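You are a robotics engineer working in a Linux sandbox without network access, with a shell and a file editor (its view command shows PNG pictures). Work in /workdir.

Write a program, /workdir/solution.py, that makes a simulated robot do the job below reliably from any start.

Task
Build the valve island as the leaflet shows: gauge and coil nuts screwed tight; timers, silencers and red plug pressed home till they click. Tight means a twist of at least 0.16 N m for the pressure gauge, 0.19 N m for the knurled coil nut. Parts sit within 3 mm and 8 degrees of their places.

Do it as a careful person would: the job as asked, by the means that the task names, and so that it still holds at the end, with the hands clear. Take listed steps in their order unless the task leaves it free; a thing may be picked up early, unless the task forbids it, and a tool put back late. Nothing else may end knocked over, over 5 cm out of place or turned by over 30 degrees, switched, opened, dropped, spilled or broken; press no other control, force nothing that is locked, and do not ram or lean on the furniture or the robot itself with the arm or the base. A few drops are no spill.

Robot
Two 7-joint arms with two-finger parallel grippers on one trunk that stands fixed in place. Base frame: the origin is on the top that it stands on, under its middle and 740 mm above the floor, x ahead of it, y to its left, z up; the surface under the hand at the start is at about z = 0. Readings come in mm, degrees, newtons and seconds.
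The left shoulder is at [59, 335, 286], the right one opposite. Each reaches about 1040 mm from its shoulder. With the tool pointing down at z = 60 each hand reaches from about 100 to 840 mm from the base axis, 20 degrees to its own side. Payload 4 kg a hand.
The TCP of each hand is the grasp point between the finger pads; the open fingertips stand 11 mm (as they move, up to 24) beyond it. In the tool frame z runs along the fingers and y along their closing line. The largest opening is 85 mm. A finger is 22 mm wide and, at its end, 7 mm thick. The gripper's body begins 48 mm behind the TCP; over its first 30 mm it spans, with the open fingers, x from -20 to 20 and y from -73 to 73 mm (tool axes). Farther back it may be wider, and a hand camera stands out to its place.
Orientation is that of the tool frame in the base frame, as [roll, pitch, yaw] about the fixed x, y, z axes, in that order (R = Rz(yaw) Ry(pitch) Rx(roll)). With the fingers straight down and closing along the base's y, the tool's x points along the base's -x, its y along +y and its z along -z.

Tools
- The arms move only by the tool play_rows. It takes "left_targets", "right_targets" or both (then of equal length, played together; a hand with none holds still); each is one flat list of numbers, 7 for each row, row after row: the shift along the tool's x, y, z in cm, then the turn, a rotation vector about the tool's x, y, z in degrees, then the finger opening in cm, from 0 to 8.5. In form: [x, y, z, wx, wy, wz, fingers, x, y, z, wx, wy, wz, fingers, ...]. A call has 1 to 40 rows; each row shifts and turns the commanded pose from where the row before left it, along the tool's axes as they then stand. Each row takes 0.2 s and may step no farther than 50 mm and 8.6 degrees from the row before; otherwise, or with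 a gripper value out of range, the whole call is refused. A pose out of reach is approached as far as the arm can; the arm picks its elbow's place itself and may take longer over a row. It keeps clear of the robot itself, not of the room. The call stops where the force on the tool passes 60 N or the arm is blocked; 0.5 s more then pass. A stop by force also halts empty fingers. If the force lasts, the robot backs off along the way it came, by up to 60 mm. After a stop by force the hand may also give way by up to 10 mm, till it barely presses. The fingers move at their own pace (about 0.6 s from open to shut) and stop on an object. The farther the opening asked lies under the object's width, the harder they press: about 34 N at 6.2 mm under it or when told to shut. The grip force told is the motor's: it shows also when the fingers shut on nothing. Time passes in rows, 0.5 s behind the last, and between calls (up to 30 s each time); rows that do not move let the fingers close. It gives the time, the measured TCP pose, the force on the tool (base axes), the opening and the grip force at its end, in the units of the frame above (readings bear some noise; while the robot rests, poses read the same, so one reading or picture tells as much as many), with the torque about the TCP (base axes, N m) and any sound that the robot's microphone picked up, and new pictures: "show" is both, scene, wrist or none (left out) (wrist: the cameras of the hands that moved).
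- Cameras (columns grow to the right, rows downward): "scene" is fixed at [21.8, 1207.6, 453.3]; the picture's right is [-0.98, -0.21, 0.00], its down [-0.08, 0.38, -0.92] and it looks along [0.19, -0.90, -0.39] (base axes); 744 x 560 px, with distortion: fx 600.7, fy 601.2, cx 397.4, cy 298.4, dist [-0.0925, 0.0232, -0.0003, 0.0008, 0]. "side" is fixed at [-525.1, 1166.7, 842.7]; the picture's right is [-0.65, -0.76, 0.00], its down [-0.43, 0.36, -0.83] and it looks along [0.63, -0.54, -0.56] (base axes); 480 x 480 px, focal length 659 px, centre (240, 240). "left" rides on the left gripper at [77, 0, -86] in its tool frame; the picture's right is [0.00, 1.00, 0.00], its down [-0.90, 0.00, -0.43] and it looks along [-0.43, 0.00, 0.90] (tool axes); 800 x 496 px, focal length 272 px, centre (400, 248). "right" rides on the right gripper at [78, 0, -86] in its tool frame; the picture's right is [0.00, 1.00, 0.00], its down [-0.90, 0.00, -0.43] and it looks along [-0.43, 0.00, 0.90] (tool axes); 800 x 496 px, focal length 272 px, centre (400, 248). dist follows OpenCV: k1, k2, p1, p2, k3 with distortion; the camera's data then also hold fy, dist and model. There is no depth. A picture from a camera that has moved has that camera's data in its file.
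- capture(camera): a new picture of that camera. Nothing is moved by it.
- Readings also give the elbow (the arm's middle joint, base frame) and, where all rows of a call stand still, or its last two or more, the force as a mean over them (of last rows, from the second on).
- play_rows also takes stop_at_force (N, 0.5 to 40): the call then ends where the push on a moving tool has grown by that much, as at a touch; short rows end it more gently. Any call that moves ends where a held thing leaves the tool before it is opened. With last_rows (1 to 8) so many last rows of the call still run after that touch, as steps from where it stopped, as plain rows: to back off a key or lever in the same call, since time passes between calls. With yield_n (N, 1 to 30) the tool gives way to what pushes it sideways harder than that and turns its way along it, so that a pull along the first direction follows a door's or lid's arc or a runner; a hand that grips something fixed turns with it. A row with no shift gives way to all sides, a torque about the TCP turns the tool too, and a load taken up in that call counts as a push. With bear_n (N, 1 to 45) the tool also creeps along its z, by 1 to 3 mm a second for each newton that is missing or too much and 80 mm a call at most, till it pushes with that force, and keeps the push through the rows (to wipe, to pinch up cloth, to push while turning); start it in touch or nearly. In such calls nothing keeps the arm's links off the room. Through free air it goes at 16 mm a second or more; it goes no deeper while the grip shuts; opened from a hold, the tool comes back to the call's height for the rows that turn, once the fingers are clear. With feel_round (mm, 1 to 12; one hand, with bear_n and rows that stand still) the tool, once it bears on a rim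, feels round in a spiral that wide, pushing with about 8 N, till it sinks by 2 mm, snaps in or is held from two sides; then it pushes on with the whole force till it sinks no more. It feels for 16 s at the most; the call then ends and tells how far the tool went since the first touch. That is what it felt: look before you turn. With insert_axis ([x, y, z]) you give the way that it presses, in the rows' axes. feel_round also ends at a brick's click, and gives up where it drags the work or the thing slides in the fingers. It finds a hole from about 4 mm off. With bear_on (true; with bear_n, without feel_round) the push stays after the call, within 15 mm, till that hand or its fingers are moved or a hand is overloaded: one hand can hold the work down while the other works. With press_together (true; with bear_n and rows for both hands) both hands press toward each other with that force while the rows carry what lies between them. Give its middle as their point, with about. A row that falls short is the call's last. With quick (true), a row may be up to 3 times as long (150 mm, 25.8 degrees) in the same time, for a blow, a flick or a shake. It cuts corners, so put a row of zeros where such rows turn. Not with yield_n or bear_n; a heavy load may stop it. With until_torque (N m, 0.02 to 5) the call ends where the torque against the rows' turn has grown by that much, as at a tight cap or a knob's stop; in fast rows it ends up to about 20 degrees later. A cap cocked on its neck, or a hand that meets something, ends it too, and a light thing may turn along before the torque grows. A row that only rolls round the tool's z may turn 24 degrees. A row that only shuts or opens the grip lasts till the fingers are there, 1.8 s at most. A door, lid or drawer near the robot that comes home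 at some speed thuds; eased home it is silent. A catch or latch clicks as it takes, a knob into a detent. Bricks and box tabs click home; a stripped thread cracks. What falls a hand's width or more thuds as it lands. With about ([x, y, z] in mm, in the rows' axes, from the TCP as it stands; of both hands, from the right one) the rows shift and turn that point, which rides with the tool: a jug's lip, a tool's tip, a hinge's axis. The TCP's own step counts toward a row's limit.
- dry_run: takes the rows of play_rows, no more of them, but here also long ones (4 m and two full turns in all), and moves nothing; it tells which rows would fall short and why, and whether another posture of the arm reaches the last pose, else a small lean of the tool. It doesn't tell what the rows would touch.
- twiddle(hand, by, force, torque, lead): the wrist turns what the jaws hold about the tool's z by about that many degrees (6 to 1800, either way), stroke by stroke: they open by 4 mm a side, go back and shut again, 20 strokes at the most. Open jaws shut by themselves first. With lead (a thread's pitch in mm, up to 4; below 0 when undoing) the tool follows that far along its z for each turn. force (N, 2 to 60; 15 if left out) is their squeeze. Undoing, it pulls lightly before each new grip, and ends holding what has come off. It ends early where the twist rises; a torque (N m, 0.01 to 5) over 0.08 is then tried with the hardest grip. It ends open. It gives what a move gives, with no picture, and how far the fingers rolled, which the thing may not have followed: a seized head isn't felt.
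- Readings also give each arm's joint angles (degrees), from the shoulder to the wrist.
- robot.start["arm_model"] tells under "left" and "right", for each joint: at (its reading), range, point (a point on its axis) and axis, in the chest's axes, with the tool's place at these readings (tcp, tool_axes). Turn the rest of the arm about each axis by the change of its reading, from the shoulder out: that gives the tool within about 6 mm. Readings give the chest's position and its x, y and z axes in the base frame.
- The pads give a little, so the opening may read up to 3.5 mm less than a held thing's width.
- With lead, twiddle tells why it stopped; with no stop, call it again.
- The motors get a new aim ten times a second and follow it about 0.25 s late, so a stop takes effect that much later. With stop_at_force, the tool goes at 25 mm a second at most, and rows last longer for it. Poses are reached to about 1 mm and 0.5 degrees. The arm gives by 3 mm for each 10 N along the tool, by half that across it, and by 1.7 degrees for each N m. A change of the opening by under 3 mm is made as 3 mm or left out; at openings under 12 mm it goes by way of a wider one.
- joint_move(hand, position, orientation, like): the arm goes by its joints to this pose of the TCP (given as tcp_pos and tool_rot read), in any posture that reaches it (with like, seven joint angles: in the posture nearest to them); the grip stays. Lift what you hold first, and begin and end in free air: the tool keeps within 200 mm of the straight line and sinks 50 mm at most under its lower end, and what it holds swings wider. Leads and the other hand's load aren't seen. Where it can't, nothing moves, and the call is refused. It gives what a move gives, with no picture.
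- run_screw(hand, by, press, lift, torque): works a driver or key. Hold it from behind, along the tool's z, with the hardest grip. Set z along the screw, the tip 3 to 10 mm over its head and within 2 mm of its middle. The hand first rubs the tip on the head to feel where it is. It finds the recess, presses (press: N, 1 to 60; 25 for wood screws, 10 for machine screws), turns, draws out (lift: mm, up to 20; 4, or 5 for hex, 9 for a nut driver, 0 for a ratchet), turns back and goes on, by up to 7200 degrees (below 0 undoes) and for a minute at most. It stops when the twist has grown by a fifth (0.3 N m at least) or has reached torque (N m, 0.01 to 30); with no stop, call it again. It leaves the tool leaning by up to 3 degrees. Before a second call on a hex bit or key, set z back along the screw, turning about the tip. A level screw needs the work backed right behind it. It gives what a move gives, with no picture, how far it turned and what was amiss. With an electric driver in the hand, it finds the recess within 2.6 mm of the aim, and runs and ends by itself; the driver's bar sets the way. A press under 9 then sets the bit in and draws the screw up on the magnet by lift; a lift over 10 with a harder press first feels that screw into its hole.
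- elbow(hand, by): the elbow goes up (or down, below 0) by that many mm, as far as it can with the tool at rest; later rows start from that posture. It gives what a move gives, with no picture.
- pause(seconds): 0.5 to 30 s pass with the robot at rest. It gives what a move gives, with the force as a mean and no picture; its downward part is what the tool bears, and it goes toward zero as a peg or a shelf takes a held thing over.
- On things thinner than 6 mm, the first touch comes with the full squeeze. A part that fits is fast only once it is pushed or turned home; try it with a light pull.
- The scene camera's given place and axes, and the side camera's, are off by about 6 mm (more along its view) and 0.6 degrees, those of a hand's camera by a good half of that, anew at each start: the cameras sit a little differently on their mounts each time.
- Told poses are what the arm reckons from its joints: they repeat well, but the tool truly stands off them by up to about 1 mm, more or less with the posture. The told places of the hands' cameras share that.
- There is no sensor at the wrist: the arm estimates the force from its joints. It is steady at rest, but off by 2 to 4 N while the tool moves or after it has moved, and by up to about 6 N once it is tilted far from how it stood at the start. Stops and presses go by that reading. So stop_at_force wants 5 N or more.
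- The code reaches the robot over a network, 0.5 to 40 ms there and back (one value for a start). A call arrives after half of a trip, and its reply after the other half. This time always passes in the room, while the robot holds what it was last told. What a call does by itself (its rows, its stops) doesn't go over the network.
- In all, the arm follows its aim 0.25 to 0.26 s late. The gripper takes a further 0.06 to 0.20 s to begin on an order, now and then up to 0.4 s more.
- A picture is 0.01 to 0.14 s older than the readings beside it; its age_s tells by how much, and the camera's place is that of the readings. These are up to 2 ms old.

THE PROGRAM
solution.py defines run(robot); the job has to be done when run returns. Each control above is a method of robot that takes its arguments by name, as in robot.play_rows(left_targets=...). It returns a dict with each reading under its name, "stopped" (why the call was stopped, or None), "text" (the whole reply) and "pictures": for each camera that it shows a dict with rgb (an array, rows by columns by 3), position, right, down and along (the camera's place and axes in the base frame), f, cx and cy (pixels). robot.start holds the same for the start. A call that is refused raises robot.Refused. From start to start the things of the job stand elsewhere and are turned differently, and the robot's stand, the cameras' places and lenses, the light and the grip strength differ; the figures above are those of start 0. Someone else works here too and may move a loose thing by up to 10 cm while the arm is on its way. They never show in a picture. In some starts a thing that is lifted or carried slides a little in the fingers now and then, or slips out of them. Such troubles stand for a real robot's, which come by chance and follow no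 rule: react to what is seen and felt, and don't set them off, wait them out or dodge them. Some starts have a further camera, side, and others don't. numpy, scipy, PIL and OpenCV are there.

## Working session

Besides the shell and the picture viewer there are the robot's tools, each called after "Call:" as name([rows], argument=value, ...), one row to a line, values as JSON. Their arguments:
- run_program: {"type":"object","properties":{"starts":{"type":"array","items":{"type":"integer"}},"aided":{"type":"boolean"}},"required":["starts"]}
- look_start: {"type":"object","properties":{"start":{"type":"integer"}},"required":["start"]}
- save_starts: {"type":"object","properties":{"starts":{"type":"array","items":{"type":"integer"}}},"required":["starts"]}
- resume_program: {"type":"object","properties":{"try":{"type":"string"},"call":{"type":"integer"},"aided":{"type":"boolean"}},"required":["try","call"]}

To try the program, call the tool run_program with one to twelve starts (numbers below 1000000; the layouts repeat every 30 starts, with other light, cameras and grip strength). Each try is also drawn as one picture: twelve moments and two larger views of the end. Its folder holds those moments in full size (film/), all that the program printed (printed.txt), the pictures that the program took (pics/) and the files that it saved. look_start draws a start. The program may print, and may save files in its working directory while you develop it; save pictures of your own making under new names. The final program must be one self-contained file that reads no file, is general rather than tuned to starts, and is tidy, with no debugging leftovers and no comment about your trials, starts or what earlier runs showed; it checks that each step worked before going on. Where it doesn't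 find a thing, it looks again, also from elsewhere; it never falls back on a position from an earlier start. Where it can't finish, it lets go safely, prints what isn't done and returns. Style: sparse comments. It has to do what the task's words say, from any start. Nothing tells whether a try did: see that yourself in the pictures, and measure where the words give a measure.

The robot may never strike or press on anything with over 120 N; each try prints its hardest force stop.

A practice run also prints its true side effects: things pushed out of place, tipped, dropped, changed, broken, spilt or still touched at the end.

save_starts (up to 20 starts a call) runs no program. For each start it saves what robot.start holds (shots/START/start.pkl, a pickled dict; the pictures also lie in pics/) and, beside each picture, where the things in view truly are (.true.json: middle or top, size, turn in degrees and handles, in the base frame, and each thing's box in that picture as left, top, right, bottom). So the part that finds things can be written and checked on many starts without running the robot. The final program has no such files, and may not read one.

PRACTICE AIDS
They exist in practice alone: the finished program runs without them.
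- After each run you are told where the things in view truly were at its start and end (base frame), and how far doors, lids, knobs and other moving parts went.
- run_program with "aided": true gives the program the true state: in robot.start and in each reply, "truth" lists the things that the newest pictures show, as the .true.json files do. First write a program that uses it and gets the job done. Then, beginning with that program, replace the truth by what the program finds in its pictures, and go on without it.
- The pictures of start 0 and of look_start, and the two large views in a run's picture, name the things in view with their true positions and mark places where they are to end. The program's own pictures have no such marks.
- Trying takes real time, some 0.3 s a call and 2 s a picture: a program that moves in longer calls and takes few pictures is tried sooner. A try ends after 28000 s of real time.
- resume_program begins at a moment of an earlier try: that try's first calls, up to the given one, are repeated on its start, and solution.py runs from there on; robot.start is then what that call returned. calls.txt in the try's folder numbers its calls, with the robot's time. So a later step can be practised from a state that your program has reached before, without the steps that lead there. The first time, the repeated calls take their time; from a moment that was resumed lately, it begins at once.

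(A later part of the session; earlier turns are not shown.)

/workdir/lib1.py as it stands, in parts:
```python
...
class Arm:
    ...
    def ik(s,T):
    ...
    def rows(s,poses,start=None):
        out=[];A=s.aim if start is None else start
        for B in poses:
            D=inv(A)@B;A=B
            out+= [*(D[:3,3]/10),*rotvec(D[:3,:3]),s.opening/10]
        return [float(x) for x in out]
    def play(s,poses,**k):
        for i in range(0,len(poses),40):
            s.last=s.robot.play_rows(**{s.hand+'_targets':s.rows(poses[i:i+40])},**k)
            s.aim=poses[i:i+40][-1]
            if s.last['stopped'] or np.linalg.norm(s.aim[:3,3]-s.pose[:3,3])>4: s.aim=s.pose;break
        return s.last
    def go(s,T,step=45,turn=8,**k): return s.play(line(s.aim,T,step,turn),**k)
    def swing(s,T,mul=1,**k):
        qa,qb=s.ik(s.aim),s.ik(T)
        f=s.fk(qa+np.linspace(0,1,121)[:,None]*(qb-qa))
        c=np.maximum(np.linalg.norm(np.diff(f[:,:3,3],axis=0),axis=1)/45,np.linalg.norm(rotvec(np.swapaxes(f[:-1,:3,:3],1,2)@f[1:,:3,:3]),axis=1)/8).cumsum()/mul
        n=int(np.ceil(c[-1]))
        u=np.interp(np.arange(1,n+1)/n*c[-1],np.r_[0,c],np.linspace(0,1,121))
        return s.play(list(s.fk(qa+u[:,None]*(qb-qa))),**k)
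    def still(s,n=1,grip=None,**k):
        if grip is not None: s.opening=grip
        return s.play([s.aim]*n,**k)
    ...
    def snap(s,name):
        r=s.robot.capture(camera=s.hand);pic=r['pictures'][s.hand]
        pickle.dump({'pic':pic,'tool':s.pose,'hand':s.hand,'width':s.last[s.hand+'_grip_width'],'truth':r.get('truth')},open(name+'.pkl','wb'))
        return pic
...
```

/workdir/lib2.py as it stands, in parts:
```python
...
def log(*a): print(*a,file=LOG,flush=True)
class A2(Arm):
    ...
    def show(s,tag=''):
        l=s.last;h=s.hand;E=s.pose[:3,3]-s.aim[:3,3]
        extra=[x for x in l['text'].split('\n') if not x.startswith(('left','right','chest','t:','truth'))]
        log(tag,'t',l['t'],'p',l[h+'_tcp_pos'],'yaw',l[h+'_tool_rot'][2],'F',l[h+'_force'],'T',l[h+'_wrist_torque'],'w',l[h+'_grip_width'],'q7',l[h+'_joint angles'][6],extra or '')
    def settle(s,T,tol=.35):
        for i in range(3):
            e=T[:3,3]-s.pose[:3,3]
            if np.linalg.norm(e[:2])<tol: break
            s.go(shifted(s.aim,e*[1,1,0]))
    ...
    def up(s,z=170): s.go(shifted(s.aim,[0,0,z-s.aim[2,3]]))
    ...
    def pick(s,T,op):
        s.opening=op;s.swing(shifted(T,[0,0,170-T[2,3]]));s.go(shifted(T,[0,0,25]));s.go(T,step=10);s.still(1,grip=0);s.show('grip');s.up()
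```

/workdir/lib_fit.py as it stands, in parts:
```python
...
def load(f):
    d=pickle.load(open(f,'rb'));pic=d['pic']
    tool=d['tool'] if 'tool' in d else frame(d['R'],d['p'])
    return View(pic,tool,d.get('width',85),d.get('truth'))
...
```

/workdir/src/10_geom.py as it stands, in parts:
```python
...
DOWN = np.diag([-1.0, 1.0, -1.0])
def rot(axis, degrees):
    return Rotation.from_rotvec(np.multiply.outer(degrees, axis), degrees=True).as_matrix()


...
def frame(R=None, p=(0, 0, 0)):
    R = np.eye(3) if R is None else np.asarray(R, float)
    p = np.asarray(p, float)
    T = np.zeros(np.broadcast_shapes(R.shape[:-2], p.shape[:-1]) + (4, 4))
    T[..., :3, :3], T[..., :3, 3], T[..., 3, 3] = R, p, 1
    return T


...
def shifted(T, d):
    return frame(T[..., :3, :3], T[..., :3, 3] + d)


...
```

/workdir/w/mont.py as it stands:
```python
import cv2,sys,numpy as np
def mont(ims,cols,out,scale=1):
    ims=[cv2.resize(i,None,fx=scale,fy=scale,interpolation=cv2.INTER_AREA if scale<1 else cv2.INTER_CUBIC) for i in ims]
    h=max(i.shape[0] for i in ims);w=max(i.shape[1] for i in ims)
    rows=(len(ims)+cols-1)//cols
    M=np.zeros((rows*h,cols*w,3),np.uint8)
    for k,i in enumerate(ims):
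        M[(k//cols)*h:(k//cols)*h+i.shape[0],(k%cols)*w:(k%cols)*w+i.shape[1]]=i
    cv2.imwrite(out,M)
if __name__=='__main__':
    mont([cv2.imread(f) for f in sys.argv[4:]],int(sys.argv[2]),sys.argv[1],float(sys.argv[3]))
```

View /workdir/w/a.png

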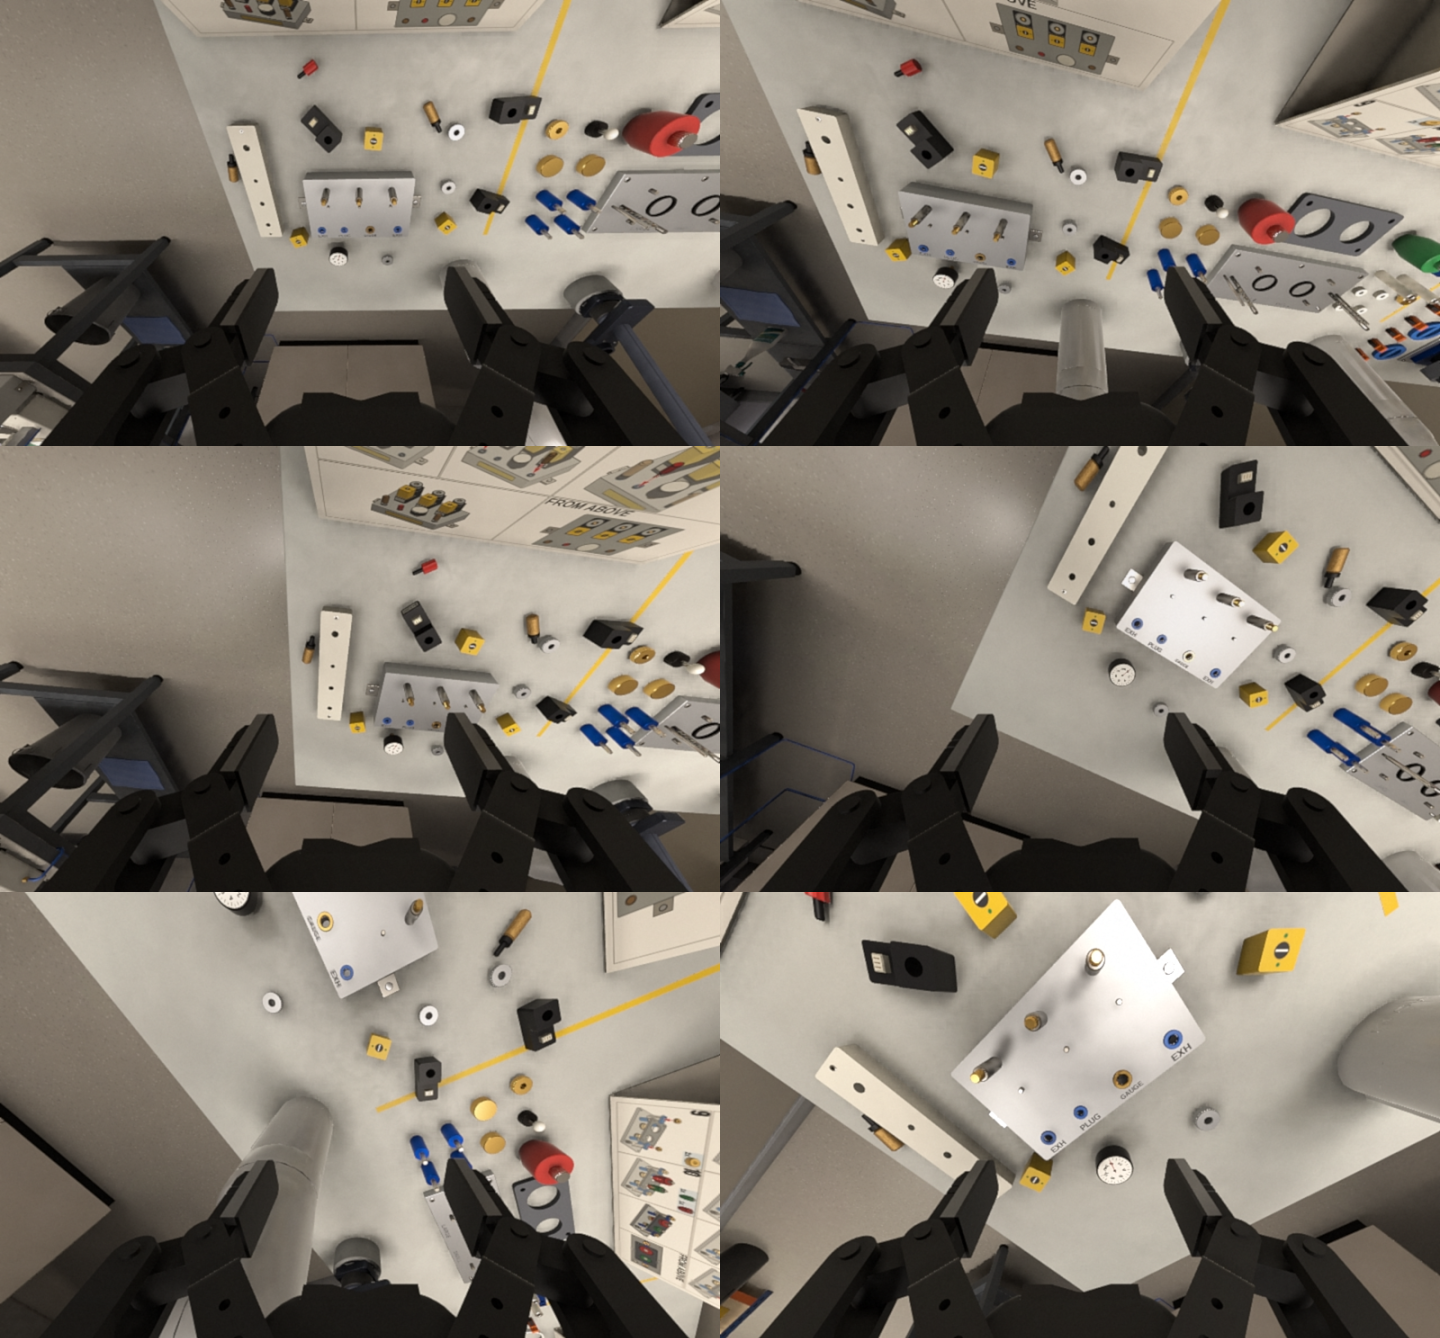

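View /workdir/runs/003_start0/leaf2.png

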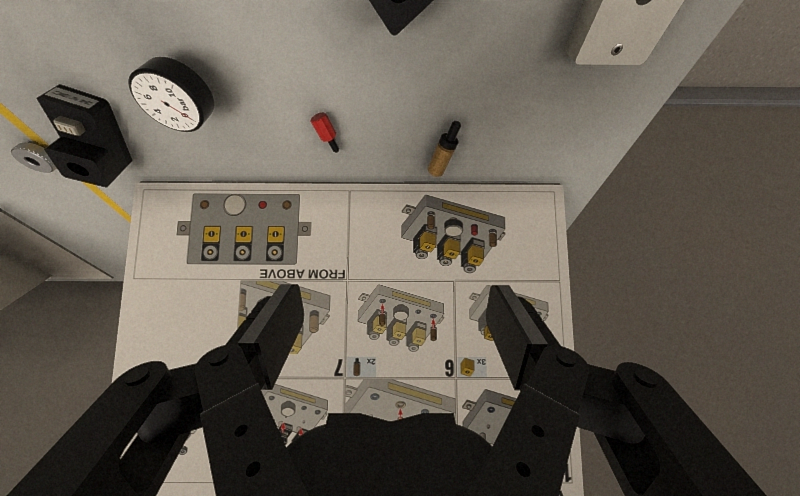

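```bash
cd /workdir && tail -4 runs/007_start2/calls.txt | cut -c1-200 && cat > exp6.py <<'E'
def run(robot):
    a=A2(robot);a.opening=60
    def roll(d,step=24,dz=0,**k):
        n=int(np.ceil(abs(d)/step));A=a.aim
        a.play([A@frame(rot(Z,d*i/n),[0,0,dz*i/n]) for i in range(1,n+1)],**k)
        a.show('roll %s %s'%(d,k))
    def down(az,p): return frame(rot(Z,az+180)@DOWN,p)
    a.up(180)
    # coil: camera on the bore side
    C=frame(rot(Z,93),[424,329,0])@frame(p=[16,0,0]);G=down(0,[-6,0,36])
    a.pick(C@G,46);a.snap('coil_held')
    P=frame(p=[302,509,32])@G
    a.swing(shifted(P,[0,0,100]));a.go(shifted(P,[0,0,50]),step=20);a.settle(shifted(P,[0,0,50]));a.show('hover');a.snap('coil_hover')
    for i in range(4):
        a.go(shifted(a.aim,[0,0,-13.5]),step=3,stop_at_force=8);a.show('coil down')
        if a.last['stopped']: break
    a.snap('coil_down');a.still(1,grip=40);a.show('open');a.up(170);a.snap('coil_after')
    # nut
    a.pick(down(-70,[392,410,26.5]),45)
    P=down(-70,[302,509,68+26.5])
    a.swing(shifted(P,[0,0,60]));a.go(shifted(P,[0,0,13]),step=20);a.settle(shifted(P,[0,0,13]));a.show('hover');a.snap('nut_hover')
    a.go(shifted(a.aim,[0,0,-13]),step=1.5,stop_at_force=6);a.show('touch');a.still(2);a.show('still');a.snap('nut_touch')
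    log(a.last['text'])
E
cat src/10_geom.py lib1.py lib2.py exp6.py > solution.py
```

```text
15 39.5 s twiddle
16 72.2 s twiddle
17 113.2 s twiddle
18 113.2 s capture
```

Call:
resume_program(try="runs/007_start2", call=17, aided=true)

```text
start 2: the program ran to its end; ended at 153 s after 35 calls; force stops 0; side effects: vi nut0 is still touched; picture: runs/009_start2/film.png
truly, at the start (base frame, mm): black solenoid coil middle [264.0, 320.0, 18.0], turned -18.0 degrees; black solenoid coil middle [424.0, 329.0, 18.0], turned 3.0 degrees; black solenoid coil middle [401.0, 621.0, 18.0], turned 132.0 degrees; bronze silencer middle [336.0, 785.0, 8.0], turned 168.0 degrees; bronze silencer middle [412.0, 447.0, 8.0], turned 33.0 degrees; red blanking plug middle [478.0, 635.0, 7.0], turned 121.0 degrees; pressure gauge middle [143.0, 611.0, 19.0], turned 119.0 degrees; knurled coil nut middle [392.0, 410.0, 7.0], turned 102.0 degrees; yellow cycle timer middle [187.0, 689.0, 15.0], turned 18.0 degrees; knurled coil nut middle [294.0, 403.0, 7.0], turned -110.0 degrees; yellow cycle timer middle [385.0, 541.0, 15.0], turned 175.0 degrees; knurled coil nut middle [114.0, 504.0, 7.0], turned -122.0 degrees; yellow cycle timer middle [218.0, 396.0, 15.0], turned -40.0 degrees; large red gauge cup middle [392.0, 116.0, 38.0], turned -90.0 degrees; grey console deck middle [393.0, -40.0, 5.0], turned -90.0 degrees; leaflet middle [614.0, -40.0, 133.0], turned -90.0 degrees
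truly, at the end (base frame, mm): black solenoid coil middle [264.0, 320.0, 18.0], turned -18.0 degrees; black solenoid coil middle [286.0, 509.0, 50.0], turned -90.0 degrees; black solenoid coil middle [401.0, 621.0, 18.0], turned 132.0 degrees; bronze silencer middle [336.0, 785.0, 8.0], turned 168.0 degrees; bronze silencer middle [412.0, 447.0, 8.0], turned 33.0 degrees; red blanking plug middle [478.0, 635.0, 7.0], turned 121.0 degrees; pressure gauge middle [217.0, 545.0, 45.0], turned 109.0 degrees; knurled coil nut middle [302.0, 509.0, 82.0], turned 101.0 degrees; yellow cycle timer middle [187.0, 689.0, 15.0], turned 18.0 degrees; knurled coil nut middle [294.0, 403.0, 7.0], turned -110.0 degrees; yellow cycle timer middle [385.0, 541.0, 15.0], turned 175.0 degrees; knurled coil nut middle [114.0, 504.0, 7.0], turned -122.0 degrees; yellow cycle timer middle [218.0, 396.0, 15.0], turned -40.0 degrees; brass thumb nut middle [392.0, 250.0, 7.0], turned 180.0 degrees; brass anvil middle [331.0, 235.0, 8.0], turned -90.0 degrees; blue riser middle [270.0, 218.0, 32.0], turned -90.0 degrees
```

```bash
cd /workdir && cat runs/009_start2/log.txt | cut -c1-600; tail -3 runs/009_start2/calls.txt; python3 - <<'E'
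import pickle,sys
sys.path.insert(0,'w')
from mont import mont
ims=[pickle.load(open(f'runs/009_start2/{n}.pkl','rb'))['pic']['rgb'][60:400,180:620,::-1] for n in 'coil_held coil_hover coil_down coil_after nut_hover nut_touch'.split()]
mont(ims,3,'w/a.png',1.15)
E
```

```text
grip t 121.0 p [423.2, 338.1, 36.2] yaw 92.7 F [-1.6, 3.0, 1.9] T [-0.63, -0.43, 0.07] w 29.9 q7 -74.4 
hover t 128.6 p [295.3, 509.4, 118.5] yaw 0.2 F [-0.1, 2.2, 0.1] T [-0.27, 0.0, 0.04] w 29.9 q7 43.2 
coil down t 130.2 p [295.5, 508.8, 103.9] yaw 0.2 F [-0.3, 2.0, 0.3] T [-0.36, -0.09, 0.19] w 29.9 q7 43.9 
coil down t 131.7 p [296.2, 508.9, 90.9] yaw 0.2 F [-0.9, 1.4, 0.0] T [-0.19, -0.14, 0.09] w 29.9 q7 44.7 
coil down t 133.2 p [295.4, 508.8, 77.9] yaw 0.2 F [-1.4, 2.9, 0.5] T [-0.58, -0.22, 0.29] w 29.9 q7 45.5 
coil down t 134.9 p [295.5, 508.9, 68.4] yaw 0.2 F [-1.0, -0.2, 1.4] T [-0.1, -0.2, 0.18] w 29.9 q7 46.0 ["stopped in row 5 (left hand): the force on the tool changed by as much as was asked; the commanded pose now lies on the row's line, as far along as the tool got"]
open t 135.9 p [295.6, 508.9, 68.4] yaw 0.2 F [-0.6, 0.1, 0.9] T [-0.13, -0.14, 0.18] w 40.5 q7 46.0 
grip t 142.8 p [391.9, 409.7, 26.8] yaw -70.4 F [-1.1, 3.7, 2.7] T [-0.6, -0.16, 0.23] w 24.9 q7 78.1 
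hover t 150.6 p [302.2, 509.1, 107.6] yaw -70.4 F [-1.2, 2.3, 0.2] T [-0.39, -0.29, 0.09] w 24.9 q7 105.6 
touch t 152.3 p [302.2, 508.8, 102.4] yaw -70.3 F [-1.3, 1.7, 1.3] T [-0.28, -0.16, 0.31] w 24.9 q7 105.3 ["stopped in row 6 (left hand): the force on the tool changed by as much as was asked; the commanded pose now lies on the row's line, as far along as the tool got"]
still t 153.2 p [302.2, 508.8, 102.4] yaw -70.3 F [-0.9, 1.5, 1.2] T [-0.28, -0.15, 0.31] w 24.9 q7 105.3 
t: 153.2
left_tcp_pos: [302.2, 508.8, 102.4]
left_tool_rot: [-180.0, -0.2, -70.3]
left_force: [-0.9, 1.5, 1.2]
left_mean force: [-1.09, 1.6, 1.32]
left_wrist_torque: [-0.28, -0.15, 0.31]
left_grip_width: 24.9
left_finger_force: 32.1
left_joint angles: [-39.6, 19.7, -3.3, 129.6, 1.8, 30.8, 105.3]
left_elbow: [166.0, 424.1, 682.1]
right_tcp_pos: [375.1, 17.6, 325.2]
right_tool_rot: [-179.8, 0.0, -180.0]
right_force: [-0.2, -0.5, -0.3]
right_mean force: [-0.17, -0.49, -0.33]
right_wrist_torque: [0.04, 0.05, -0.01]
right_grip_width: 85.1
right_finger_force: 0.1
right_joint angles: [47.7, 22.1, 0.1, 75.4, 0.0, 82.6, 132.4]
right_elbow: [170.0, -217.0, 676.1]
left joints allow a turn about the tool's z of: [150.0, -360.0]
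chest position: [0.2, 0.1, 285.9]
chest axes: [[1.0, 0.0, 0.0], [0.0, 1.0, 0.0], [0.0, 0.0, 1.0]]
50 152.3 s play_rows
51 153.2 s play_rows
52 153.3 s capture
```

View /workdir/w/a.png

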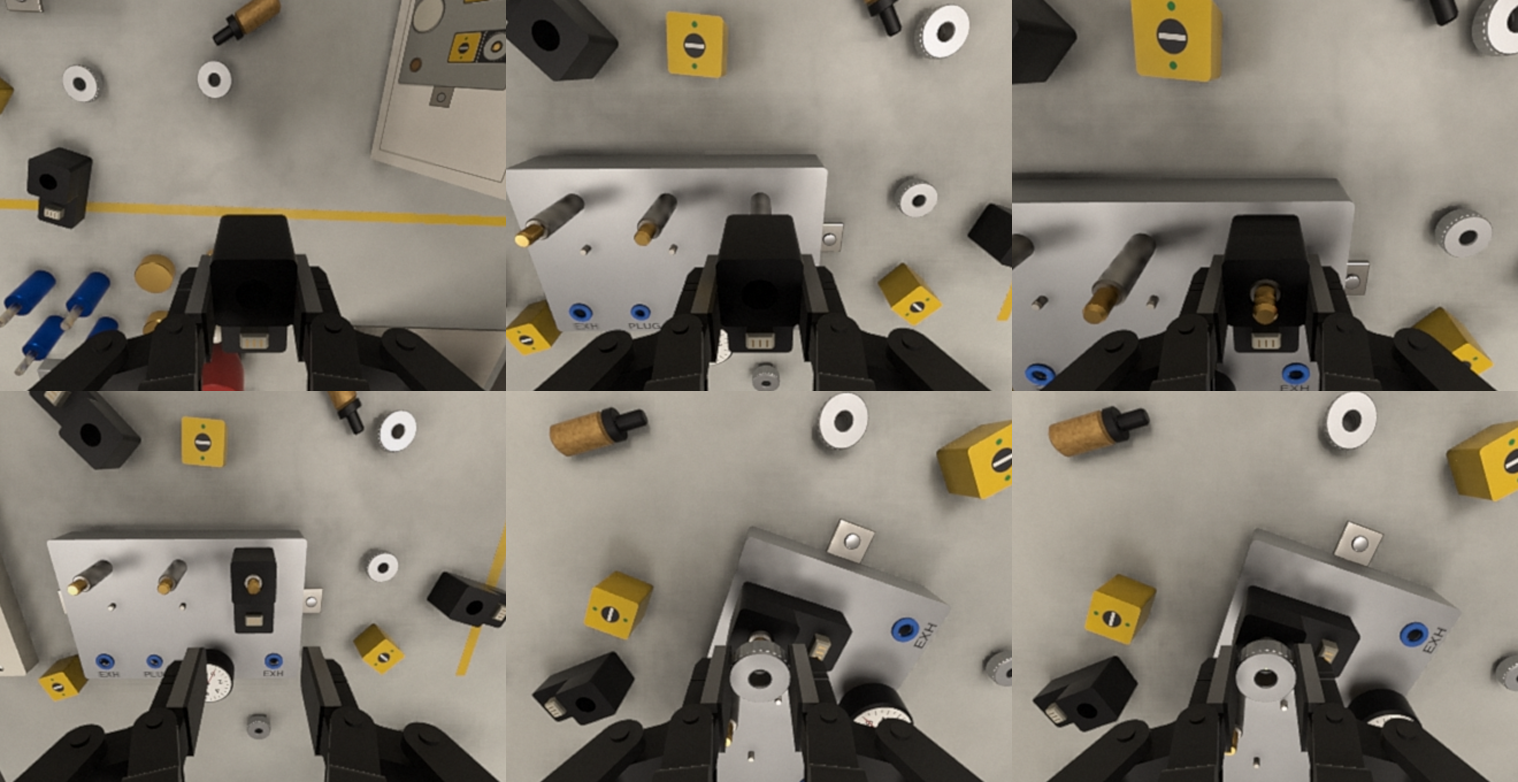

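```bash
cd /workdir && cat > exp7.py <<'E'
def run(robot):
    a=A2(robot);a.opening=0
    def roll(d,step=24,dz=0,**k):
        n=int(np.ceil(abs(d)/step));A=a.aim
        a.play([A@frame(rot(Z,d*i/n),[0,0,dz*i/n]) for i in range(1,n+1)],**k)
        a.show('roll %s %s'%(d,k))
    def nutz():
        t=robot.capture(camera='left')['truth']
        log('   nut',[(o['centre'],o['yaw']) for o in t if 'coil nut' in o['name'] and o['centre'][2]>40])
    a.aim=frame(rot(Z,109.7)@DOWN,[302,509,101.5])
    a.last=robot.play_rows(left_targets=a.rows([a.aim],a.pose))
    for i in range(12):
        a.still(1,grip=34);roll(-120-a.ik(a.aim)[5]);a.still(1,grip=0);a.show('grip')
        roll(240,dz=.66,until_torque=.35);s=a.last['stopped']
        a.still(2);a.show('still')
        if i%2==0 or s: nutz()
        if s: break
    for i in range(8):
        roll(4,step=4)
    nutz()
E
cat src/10_geom.py lib1.py lib2.py exp7.py > solution.py
```

```text
(no output)
```

Call:
resume_program(try="runs/009_start2", call=52, aided=true)

```text
start 2: the program ran to its end; ended at 258 s after 66 calls; force stops 0; side effects: vi nut0 is still touched; vi coil1 is still touched; picture: runs/010_start2/film.png
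truly, at the start (base frame, mm): black solenoid coil middle [264.0, 320.0, 18.0], turned -18.0 degrees; black solenoid coil middle [424.0, 329.0, 18.0], turned 3.0 degrees; black solenoid coil middle [401.0, 621.0, 18.0], turned 132.0 degrees; bronze silencer middle [336.0, 785.0, 8.0], turned 168.0 degrees; bronze silencer middle [412.0, 447.0, 8.0], turned 33.0 degrees; red blanking plug middle [478.0, 635.0, 7.0], turned 121.0 degrees; pressure gauge middle [143.0, 611.0, 19.0], turned 119.0 degrees; knurled coil nut middle [392.0, 410.0, 7.0], turned 102.0 degrees; yellow cycle timer middle [187.0, 689.0, 15.0], turned 18.0 degrees; knurled coil nut middle [294.0, 403.0, 7.0], turned -110.0 degrees; yellow cycle timer middle [385.0, 541.0, 15.0], turned 175.0 degrees; knurled coil nut middle [114.0, 504.0, 7.0], turned -122.0 degrees; yellow cycle timer middle [218.0, 396.0, 15.0], turned -40.0 degrees; large red gauge cup middle [392.0, 116.0, 38.0], turned -90.0 degrees; grey console deck middle [393.0, -40.0, 5.0], turned -90.0 degrees; leaflet middle [614.0, -40.0, 133.0], turned -90.0 degrees
truly, at the end (base frame, mm): black solenoid coil middle [264.0, 320.0, 18.0], turned -18.0 degrees; black solenoid coil middle [286.0, 509.0, 50.0], turned -89.0 degrees; black solenoid coil middle [401.0, 621.0, 18.0], turned 132.0 degrees; bronze silencer middle [336.0, 785.0, 8.0], turned 168.0 degrees; bronze silencer middle [412.0, 447.0, 8.0], turned 33.0 degrees; red blanking plug middle [478.0, 635.0, 7.0], turned 121.0 degrees; pressure gauge middle [217.0, 545.0, 45.0], turned 109.0 degrees; knurled coil nut middle [302.0, 509.0, 75.0], turned 77.0 degrees; yellow cycle timer middle [187.0, 689.0, 15.0], turned 18.0 degrees; knurled coil nut middle [294.0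, 403.0, 7.0], turned -110.0 degrees; yellow cycle timer middle [385.0, 541.0, 15.0], turned 175.0 degrees; knurled coil nut middle [114.0, 504.0, 7.0], turned -122.0 degrees; yellow cycle timer middle [218.0, 396.0, 15.0], turned -40.0 degrees; brass thumb nut middle [392.0, 250.0, 7.0], turned 180.0 degrees; brass anvil middle [331.0, 235.0, 8.0], turned -90.0 degrees; blue riser middle [270.0, 218.0, 32.0], turned -90.0 degrees
```

```bash
cd /workdir && cat runs/010_start2/log.txt | cut -c1-300; tail -1 runs/010_start2/calls.txt
```

```text
roll -226.78920039441726 {} t 158.8 p [302.8, 509.2, 101.5] yaw 156.3 F [-1.1, 2.2, -0.9] T [-0.32, -0.27, 0.05] w 34.3 q7 -58.8 
grip t 159.9 p [302.2, 509.0, 101.6] yaw 156.5 F [-1.5, 2.0, 0.6] T [-0.3, -0.21, -0.03] w 24.9 q7 -58.8 
roll 240 {'until_torque': 0.35} t 164.7 p [302.0, 508.6, 100.7] yaw -83.4 F [-2.6, 0.3, 1.6] T [-0.27, -0.39, 0.18] w 24.9 q7 51.2 
still t 165.7 p [302.0, 508.6, 100.7] yaw -83.3 F [-2.3, 1.3, 1.7] T [-0.28, -0.4, 0.16] w 24.9 q7 51.2 
   nut [([302.0, 509.0, 82.0], -137.0)]
roll -239.99999999999997 {} t 170.6 p [301.7, 509.5, 100.6] yaw 156.4 F [-0.1, 0.6, 0.5] T [-0.1, 0.06, 0.23] w 33.7 q7 -58.4 
grip t 171.7 p [301.6, 509.2, 100.7] yaw 156.4 F [-0.7, 0.4, 1.1] T [-0.27, 0.05, 0.17] w 24.9 q7 -58.4 
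roll 240 {'until_torque': 0.35} t 174.9 p [302.1, 508.1, 99.6] yaw -83.7 F [-1.3, -1.6, 3.0] T [-0.26, -0.47, 0.25] w 24.4 q7 51.0 
still t 175.8 p [302.1, 508.1, 99.5] yaw -83.8 F [-1.2, -1.0, 3.0] T [-0.28, -0.46, 0.21] w 24.4 q7 51.1 
roll -240.0 {} t 179.9 p [302.3, 509.5, 99.1] yaw 156.9 F [-1.0, 2.8, 0.7] T [-0.48, -0.08, 0.19] w 34.3 q7 -58.0 
grip t 180.9 p [301.6, 509.3, 99.1] yaw 156.4 F [-1.6, 2.6, 1.6] T [-0.48, -0.24, 0.19] w 24.4 q7 -58.0 
roll 240 {'until_torque': 0.35} t 184.2 p [302.1, 508.1, 97.9] yaw -83.9 F [0.0, -1.5, 0.5] T [-0.49, -0.26, 0.07] w 24.4 q7 50.9 
still t 185.2 p [302.1, 508.2, 97.9] yaw -83.9 F [-0.1, -1.4, 0.5] T [-0.52, -0.23, 0.06] w 24.4 q7 51.0 
   nut [([302.0, 509.0, 80.0], 108.0)]
roll -240.0 {} t 189.3 p [301.9, 509.1, 98.0] yaw 156.8 F [0.1, 1.9, -2.0] T [-0.41, -0.03, 0.08] w 34.1 q7 -57.6 
grip t 190.3 p [301.9, 508.8, 98.9] yaw 156.7 F [-0.2, 0.7, 1.5] T [-0.49, -0.1, 0.26] w 24.4 q7 -57.7 
roll 240 {'until_torque': 0.35} t 193.4 p [302.1, 508.7, 97.9] yaw -83.6 F [-0.1, -0.4, 2.8] T [-0.19, -0.17, 0.2] w 24.4 q7 51.2 
still t 194.4 p [302.1, 508.7, 97.9] yaw -83.6 F [-0.4, -0.2, 2.8] T [-0.21, -0.22, 0.2] w 24.4 q7 51.2 
roll -240.0 {} t 198.5 p [302.4, 509.2, 98.0] yaw 156.7 F [-0.4, 3.7, 0.5] T [-0.62, -0.06, 0.03] w 34.3 q7 -57.4 
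grip t 199.4 p [302.0, 508.9, 97.7] yaw 156.6 F [-1.4, 1.8, 2.2] T [-0.48, -0.27, -0.05] w 24.4 q7 -57.3 
roll 240 {'until_torque': 0.35} t 204.7 p [302.2, 508.8, 96.6] yaw -83.4 F [2.0, 1.1, 0.5] T [-0.33, -0.01, -0.12] w 24.0 q7 50.4 
still t 205.6 p [302.2, 508.8, 96.6] yaw -83.4 F [2.1, 1.7, 0.6] T [-0.35, -0.08, -0.11] w 24.0 q7 50.4 
   nut [([302.0, 509.0, 78.0], -9.0)]
roll -240.0 {} t 209.8 p [302.0, 509.2, 96.5] yaw 156.5 F [-1.3, -0.2, 0.7] T [0.02, -0.35, 0.11] w 34.1 q7 -56.9 
grip t 210.9 p [301.8, 509.2, 96.4] yaw 156.4 F [-0.7, -0.1, 0.3] T [-0.12, -0.25, 0.19] w 24.0 q7 -56.8 
roll 240 {'until_torque': 0.35} t 214.1 p [302.1, 508.4, 95.2] yaw -83.7 F [-0.6, -1.9, 1.0] T [-0.38, -0.39, 0.32] w 24.0 q7 50.5 
still t 215.0 p [302.1, 508.4, 95.2] yaw -83.6 F [-0.7, -1.6, 1.0] T [-0.41, -0.34, 0.31] w 24.0 q7 50.5 
roll -240.0 {} t 220.0 p [302.1, 509.4, 95.6] yaw 156.8 F [-2.8, 4.0, 0.1] T [-0.64, -0.5, -0.08] w 34.1 q7 -56.5 
grip t 220.9 p [302.1, 509.1, 95.5] yaw 156.6 F [0.6, 1.6, 1.1] T [-0.7, -0.09, 0.01] w 24.4 q7 -57.1 
roll 240 {'until_torque': 0.35} t 224.6 p [302.3, 508.5, 94.5] yaw -83.3 F [0.8, 0.8, 0.2] T [-0.53, -0.2, 0.11] w 24.0 q7 49.8 
still t 225.6 p [302.3, 508.6, 94.5] yaw -83.2 F [1.2, 1.5, 0.2] T [-0.48, -0.27, 0.07] w 24.0 q7 49.8 
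   nut [([302.0, 509.0, 77.0], -129.0)]
roll -240.0 {} t 229.7 p [302.3, 508.9, 94.7] yaw 156.8 F [-0.4, 1.9, -0.3] T [-0.32, -0.09, 0.15] w 34.1 q7 -56.8 
grip t 231.0 p [301.9, 508.9, 94.5] yaw 156.7 F [-0.7, 2.4, 0.6] T [-0.43, -0.2, 0.09] w 24.0 q7 -56.8 
roll 240 {'until_torque': 0.35} t 234.2 p [302.3, 508.3, 93.4] yaw -83.6 F [0.7, -0.4, 1.0] T [-0.58, 0.02, -0.08] w 24.0 q7 50.6 
still t 235.2 p [302.3, 508.3, 93.4] yaw -83.7 F [0.8, 0.0, 1.2] T [-0.58, 0.02, -0.04] w 24.0 q7 50.7 
roll -240.0 {} t 239.4 p [302.1, 508.6, 94.0] yaw 156.6 F [1.0, 0.6, -1.2] T [-0.23, 0.03, 0.16] w 34.1 q7 -56.8 
grip t 240.6 p [301.8, 509.2, 92.9] yaw 156.6 F [-0.2, 3.0, -0.9] T [-0.32, -0.21, 0.18] w 24.0 q7 -56.5 
roll 240 {'until_torque': 0.35} t 243.8 p [301.9, 509.0, 92.4] yaw -83.9 F [2.3, 0.3, 0.9] T [-0.3, 0.17, -0.05] w 24.0 q7 50.6 
still t 244.7 p [301.9, 509.0, 92.4] yaw -83.7 F [2.8, 1.6, 0.9] T [-0.47, 0.25, -0.04] w 24.0 q7 50.5 
   nut [([302.0, 509.0, 75.0], 112.0)]
roll -240.0 {} t 248.8 p [303.0, 509.4, 92.7] yaw 156.7 F [-1.6, 1.7, 0.7] T [-0.41, -0.24, 0.06] w 34.1 q7 -56.6 
grip t 249.9 p [301.7, 509.3, 92.5] yaw 156.6 F [-0.7, 2.9, 1.3] T [-0.55, -0.21, -0.03] w 24.0 q7 -56.2 
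roll 240 {'until_torque': 0.35} t 251.1 p [301.8, 509.7, 92.1] yaw 124.7 F [-1.2, 3.0, 2.7] T [-0.63, -0.13, -0.11] w 24.0 q7 -41.5 ['stopped in row 3 (left hand): the torque grew by the amount asked; the commanded pose is now the measured one']
still t 252.0 p [301.8, 509.8, 92.1] yaw 125.0 F [-1.3, 3.8, 2.4] T [-0.51, -0.12, -0.01] w 24.0 q7 -41.7 
   nut [([302.0, 509.0, 75.0], 79.0)]
roll 4 {} t 252.8 p [301.9, 509.7, 92.1] yaw 122.0 F [0.3, 2.6, 0.3] T [-0.42, -0.1, 0.39] w 24.4 q7 -39.4 
roll 4 {} t 253.5 p [301.6, 510.0, 92.2] yaw 117.7 F [-0.1, 3.2, 3.4] T [-0.54, -0.01, 0.34] w 24.4 q7 -36.1 
roll 4 {} t 254.4 p [301.5, 510.4, 92.1] yaw 113.7 F [-1.1, 3.5, 2.6] T [-0.23, -0.01, 0.35] w 24.9 q7 -33.1 
roll 4 {} t 255.2 p [301.8, 509.8, 92.1] yaw 109.6 F [-3.4, 2.3, 13.0] T [-0.4, -0.1, 0.26] w 24.9 q7 -30.2 
roll 4 {} t 255.9 p [302.0, 509.6, 92.1] yaw 105.5 F [-1.0, 2.2, 3.9] T [-0.56, -0.01, 0.24] w 24.9 q7 -27.2 
roll 4 {} t 256.6 p [302.0, 509.5, 92.1] yaw 101.5 F [-0.7, 2.3, 1.3] T [-0.37, -0.3, 0.34] w 24.9 q7 -24.2 
roll 4 {} t 257.4 p [302.0, 509.7, 92.1] yaw 97.5 F [-2.3, 2.5, 2.7] T [-0.33, 0.02, 0.07] w 24.4 q7 -21.1 
roll 4 {} t 258.1 p [302.0, 510.1, 92.1] yaw 93.7 F [1.6, 5.2, -4.7] T [-0.32, -0.35, 0.1] w 24.4 q7 -18.0 
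   nut [([302.0, 509.0, 75.0], 77.0)]
118 258.1 s capture
```

```bash
cd /workdir
cat > exp8.py <<'E'
def down(az,p): return frame(rot(Z,az+180)@DOWN,p)
def slant(alpha,h,up=18.3,side=1):
    # part frame: z tip->head, x up when lying
    c,s=np.cos(np.radians(alpha)),np.sin(np.radians(alpha))
    z=-(Z*c+X*s);x=side*(X*c-Z*s)
    return frame(np.column_stack([x,np.cross(z,x),z]),Z*h+X*up)
def lying(c,yaw,L): 
    z=rot(Z,yaw)@X
    return frame(np.column_stack([Z,np.cross(z,Z),z]),np.array(c)-z*L/2)
def push(a,d,name,f=30):
    for i in range(d):
        a.go(shifted(a.aim,[0,0,-2]),step=1,stop_at_force=f);a.show(name+' %.1f'%a.aim[2,3])
        if a.last['left_force'][2]>f or a.last['stopped']: break
def run(robot):
    a=A2(robot);a.opening=36;a.still(1);a.up(180)
    G=down(0,[0,0,30])
    a.pick(frame(rot(Z,85),[385,541,0])@G,45)
    P=frame(p=[270,509,52])@G
    a.swing(shifted(P,[0,0,80]));a.go(shifted(P,[0,0,12]),step=20);a.settle(shifted(P,[0,0,12]));a.show('hover');a.snap('timer_hover')
    push(a,12,'timer');a.snap('timer_down');a.still(1,grip=36);a.show('open');a.up(200);a.snap('timer_after')
    for name,T,G,port,az in (('sil',lying([412,447,7.8],33,50),slant(45,44,18.5),[217,638,33.3],180),):
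        a.opening=32;Q=T@G;log(a.ik(Q))
        a.swing(shifted(Q,[0,0,170]));a.go(shifted(Q,[0,0,25]));a.go(Q,step=10);a.show('at');a.snap(name+'_at');a.still(1,grip=0);a.show('grip');a.up(220);a.snap(name+'_held')
        P=frame(rot(Z,az),port)@G;log(a.ik(P))
        a.swing(shifted(P,[0,0,130]));a.show('over');a.go(shifted(P,[0,0,4]),step=20);a.settle(shifted(P,[0,0,4]));a.show('hover');a.snap(name+'_hover')
        push(a,15,name);a.snap(name+'_down');a.still(1,grip=28);a.show('open');a.up(200);a.snap(name+'_after')
E
cat src/10_geom.py lib1.py lib2.py exp8.py > solution.py
```

```text
(no output)
```

Call:
resume_program(try="runs/010_start2", call=111, aided=true)

```text
start 2: the program ran to its end; ended at 317 s after 56 calls; force stops 0; side effects: none; picture: runs/011_start2/film.png
truly, at the start (base frame, mm): black solenoid coil middle [264.0, 320.0, 18.0], turned -18.0 degrees; black solenoid coil middle [424.0, 329.0, 18.0], turned 3.0 degrees; black solenoid coil middle [401.0, 621.0, 18.0], turned 132.0 degrees; bronze silencer middle [336.0, 785.0, 8.0], turned 168.0 degrees; bronze silencer middle [412.0, 447.0, 8.0], turned 33.0 degrees; red blanking plug middle [478.0, 635.0, 7.0], turned 121.0 degrees; pressure gauge middle [143.0, 611.0, 19.0], turned 119.0 degrees; knurled coil nut middle [392.0, 410.0, 7.0], turned 102.0 degrees; yellow cycle timer middle [187.0, 689.0, 15.0], turned 18.0 degrees; knurled coil nut middle [294.0, 403.0, 7.0], turned -110.0 degrees; yellow cycle timer middle [385.0, 541.0, 15.0], turned 175.0 degrees; knurled coil nut middle [114.0, 504.0, 7.0], turned -122.0 degrees; yellow cycle timer middle [218.0, 396.0, 15.0], turned -40.0 degrees; large red gauge cup middle [392.0, 116.0, 38.0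], turned -90.0 degrees; grey console deck middle [393.0, -40.0, 5.0], turned -90.0 degrees; leaflet middle [614.0, -40.0, 133.0], turned -90.0 degrees
truly, at the end (base frame, mm): black solenoid coil middle [264.0, 320.0, 18.0], turned -18.0 degrees; black solenoid coil middle [286.0, 509.0, 50.0], turned -89.0 degrees; black solenoid coil middle [401.0, 621.0, 18.0], turned 132.0 degrees; bronze silencer middle [336.0, 785.0, 8.0], turned 168.0 degrees; bronze silencer middle [237.0, 634.0, 40.0], turned -96.0 degrees; red blanking plug middle [478.0, 635.0, 7.0], turned 121.0 degrees; pressure gauge middle [217.0, 545.0, 45.0], turned 109.0 degrees; knurled coil nut middle [302.0, 509.0, 75.0], turned 79.0 degrees; yellow cycle timer middle [187.0, 689.0, 15.0], turned 18.0 degrees; knurled coil nut middle [294.0, 403.0, 7.0], turned -110.0 degrees; yellow cycle timer middle [270.0, 508.0, 67.0], turned 90.0 degrees; knurled coil nut middle [114.0, 504.0, 7.0], turned -122.0 degrees; yellow cycle timer middle [218.0, 396.0, 15.0], turned -40.0 degrees; large red gauge cup middle [392.0, 116.0, 38.0], turned -90.0 degrees; grey console deck middle [393.0, -40.0, 5.0], turned -90.0 degrees; leaflet middle [614.0, -40.0, 133.0], turned -90.0 degrees
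```

```bash
cd /workdir && cat runs/011_start2/log.txt | cut -c1-300; tail -1 runs/011_start2/calls.txt;  python3 - <<'E'
import pickle,sys
sys.path.insert(0,'w')
from mont import mont
ims=[pickle.load(open(f'runs/011_start2/{n}.pkl','rb'))['pic']['rgb'][80:420,200:600,::-1] for n in 'timer_hover timer_down timer_after sil_at sil_held sil_hover sil_down sil_after'.split()]
mont(ims,4,'w/a.png',1)
E
```

```text
grip t 261.2 p [385.7, 539.9, 29.8] yaw 84.8 F [-1.2, 2.3, 1.4] T [-0.39, -0.29, 0.06] w 27.3 q7 -8.3 
hover t 268.8 p [270.7, 508.6, 94.5] yaw -0.2 F [-1.0, 2.9, 1.4] T [-0.48, -0.09, -0.03] w 27.3 q7 64.8 
timer 92.0 t 269.8 p [270.8, 508.9, 92.1] yaw -0.2 F [-1.8, 2.9, 0.3] T [-0.49, -0.47, 0.27] w 27.3 q7 65.3 
timer 90.0 t 270.8 p [269.3, 508.2, 89.8] yaw -0.2 F [-2.9, 1.9, 2.1] T [-0.27, -0.11, 0.05] w 27.3 q7 65.7 
timer 88.0 t 271.7 p [269.5, 508.3, 89.3] yaw -0.2 F [-3.7, 0.9, 4.3] T [-0.15, 0.02, 0.02] w 27.3 q7 65.8 
timer 86.0 t 272.6 p [269.2, 508.4, 87.9] yaw -0.6 F [-4.1, 0.5, 7.7] T [-0.11, 0.03, 0.06] w 27.3 q7 66.8 
timer 84.0 t 273.6 p [269.2, 508.4, 87.4] yaw -0.6 F [-4.5, -0.1, 11.0] T [-0.15, -0.13, 0.06] w 27.3 q7 67.0 
timer 86.1 t 274.5 p [269.0, 508.5, 86.1] yaw -0.6 F [-4.5, -0.4, 14.7] T [-0.16, -0.15, 0.02] w 27.3 q7 67.4 
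timer 84.1 t 275.4 p [269.0, 508.5, 83.5] yaw -0.7 F [-4.7, -0.1, 12.5] T [-0.18, -0.17, 0.06] w 27.3 q7 67.8 
timer 82.1 t 276.4 p [269.1, 508.4, 81.8] yaw -0.6 F [-5.9, 0.9, 14.5] T [-0.24, -0.29, 0.16] w 27.3 q7 68.3 ['heard: snap']
timer 80.1 t 277.3 p [269.0, 508.5, 81.7] yaw -0.6 F [-6.8, 0.2, 21.3] T [-0.29, -0.34, 0.16] w 27.3 q7 68.6 
timer 78.1 t 278.2 p [269.0, 508.5, 81.7] yaw -0.6 F [-7.5, -0.6, 27.4] T [-0.31, -0.31, 0.15] w 27.3 q7 68.7 
timer 81.6 t 279.2 p [269.0, 508.5, 81.6] yaw -0.6 F [-7.8, -1.5, 33.1] T [-0.3, -0.32, 0.21] w 27.3 q7 68.7 
open t 280.6 p [268.9, 508.4, 81.6] yaw -0.5 F [-1.6, 1.6, 2.4] T [-0.26, -0.37, 0.12] w 36.1 q7 68.6 
[ 24.08739203  64.66378518  69.94552521  -6.28940547  90.0424356
 173.66768048]
at t 288.6 p [426.6, 457.9, 24.4] yaw -146.7 F [-2.3, 2.1, 0.7] T [-0.14, -0.12, 0.44] w 31.9 q7 164.6 
grip t 289.7 p [426.9, 457.7, 24.9] yaw -146.8 F [-1.4, 1.6, 4.0] T [-0.25, -0.45, 0.49] w 15.6 q7 164.7 
[104.62117403  40.24380327 131.25668078 -67.66921824  47.70412364
 -11.14816352]
over t 299.6 p [199.2, 638.3, 207.3] yaw 179.9 F [-0.3, 0.6, 1.9] T [-0.27, 0.37, 0.03] w 15.6 q7 -23.9 
hover t 303.7 p [197.9, 638.2, 81.7] yaw 179.9 F [-2.7, 0.9, 1.9] T [-0.57, 0.18, 0.01] w 15.6 q7 -0.4 
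sil 79.3 t 304.7 p [198.2, 638.6, 80.2] yaw 179.9 F [-1.8, -0.6, 2.2] T [-0.32, 0.22, 0.11] w 15.6 q7 -0.3 
sil 77.3 t 305.6 p [198.0, 638.3, 78.0] yaw 179.9 F [0.3, 1.7, 1.9] T [-0.54, 0.43, -0.12] w 15.6 q7 0.1 
sil 75.3 t 306.6 p [197.9, 638.3, 78.0] yaw 179.9 F [-0.3, 1.0, 6.6] T [-0.57, 0.38, -0.12] w 15.6 q7 0.3 
sil 77.9 t 307.5 p [197.8, 638.3, 77.9] yaw 179.8 F [-0.8, 0.4, 11.6] T [-0.61, 0.34, -0.13] w 15.6 q7 0.5 
sil 75.9 t 308.4 p [197.8, 638.4, 77.8] yaw 179.8 F [-1.0, 0.0, 16.3] T [-0.62, 0.29, -0.14] w 15.6 q7 0.7 
sil 73.9 t 309.4 p [198.1, 638.5, 77.7] yaw 179.7 F [-0.8, -0.1, 18.2] T [-0.59, 0.22, -0.18] w 15.6 q7 0.9 
sil 77.1 t 310.3 p [199.2, 638.5, 77.1] yaw 179.6 F [0.2, -0.2, 22.6] T [-0.48, 0.02, -0.13] w 15.6 q7 1.3 
sil 75.1 t 311.2 p [200.3, 638.5, 75.8] yaw 179.4 F [0.7, 1.2, 23.1] T [-0.55, -0.25, -0.15] w 15.6 q7 1.8 
sil 73.1 t 312.2 p [200.1, 638.6, 74.4] yaw 179.4 F [2.2, -0.3, 27.0] T [-0.68, -0.07, -0.18] w 15.6 q7 2.1 
sil 71.1 t 313.1 p [200.0, 638.6, 74.2] yaw 179.5 F [1.8, -0.7, 29.2] T [-0.68, -0.08, -0.15] w 15.6 q7 2.3 
sil 69.1 t 314.0 p [201.2, 638.5, 72.4] yaw 179.5 F [2.8, -1.8, 30.7] T [-0.51, -0.05, -0.03] w 15.6 q7 2.7 
open t 315.8 p [201.3, 638.3, 71.5] yaw 179.5 F [0.4, 1.5, 2.7] T [-0.43, 0.42, -0.1] w 28.4 q7 2.8 
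167 317.1 s capture
```

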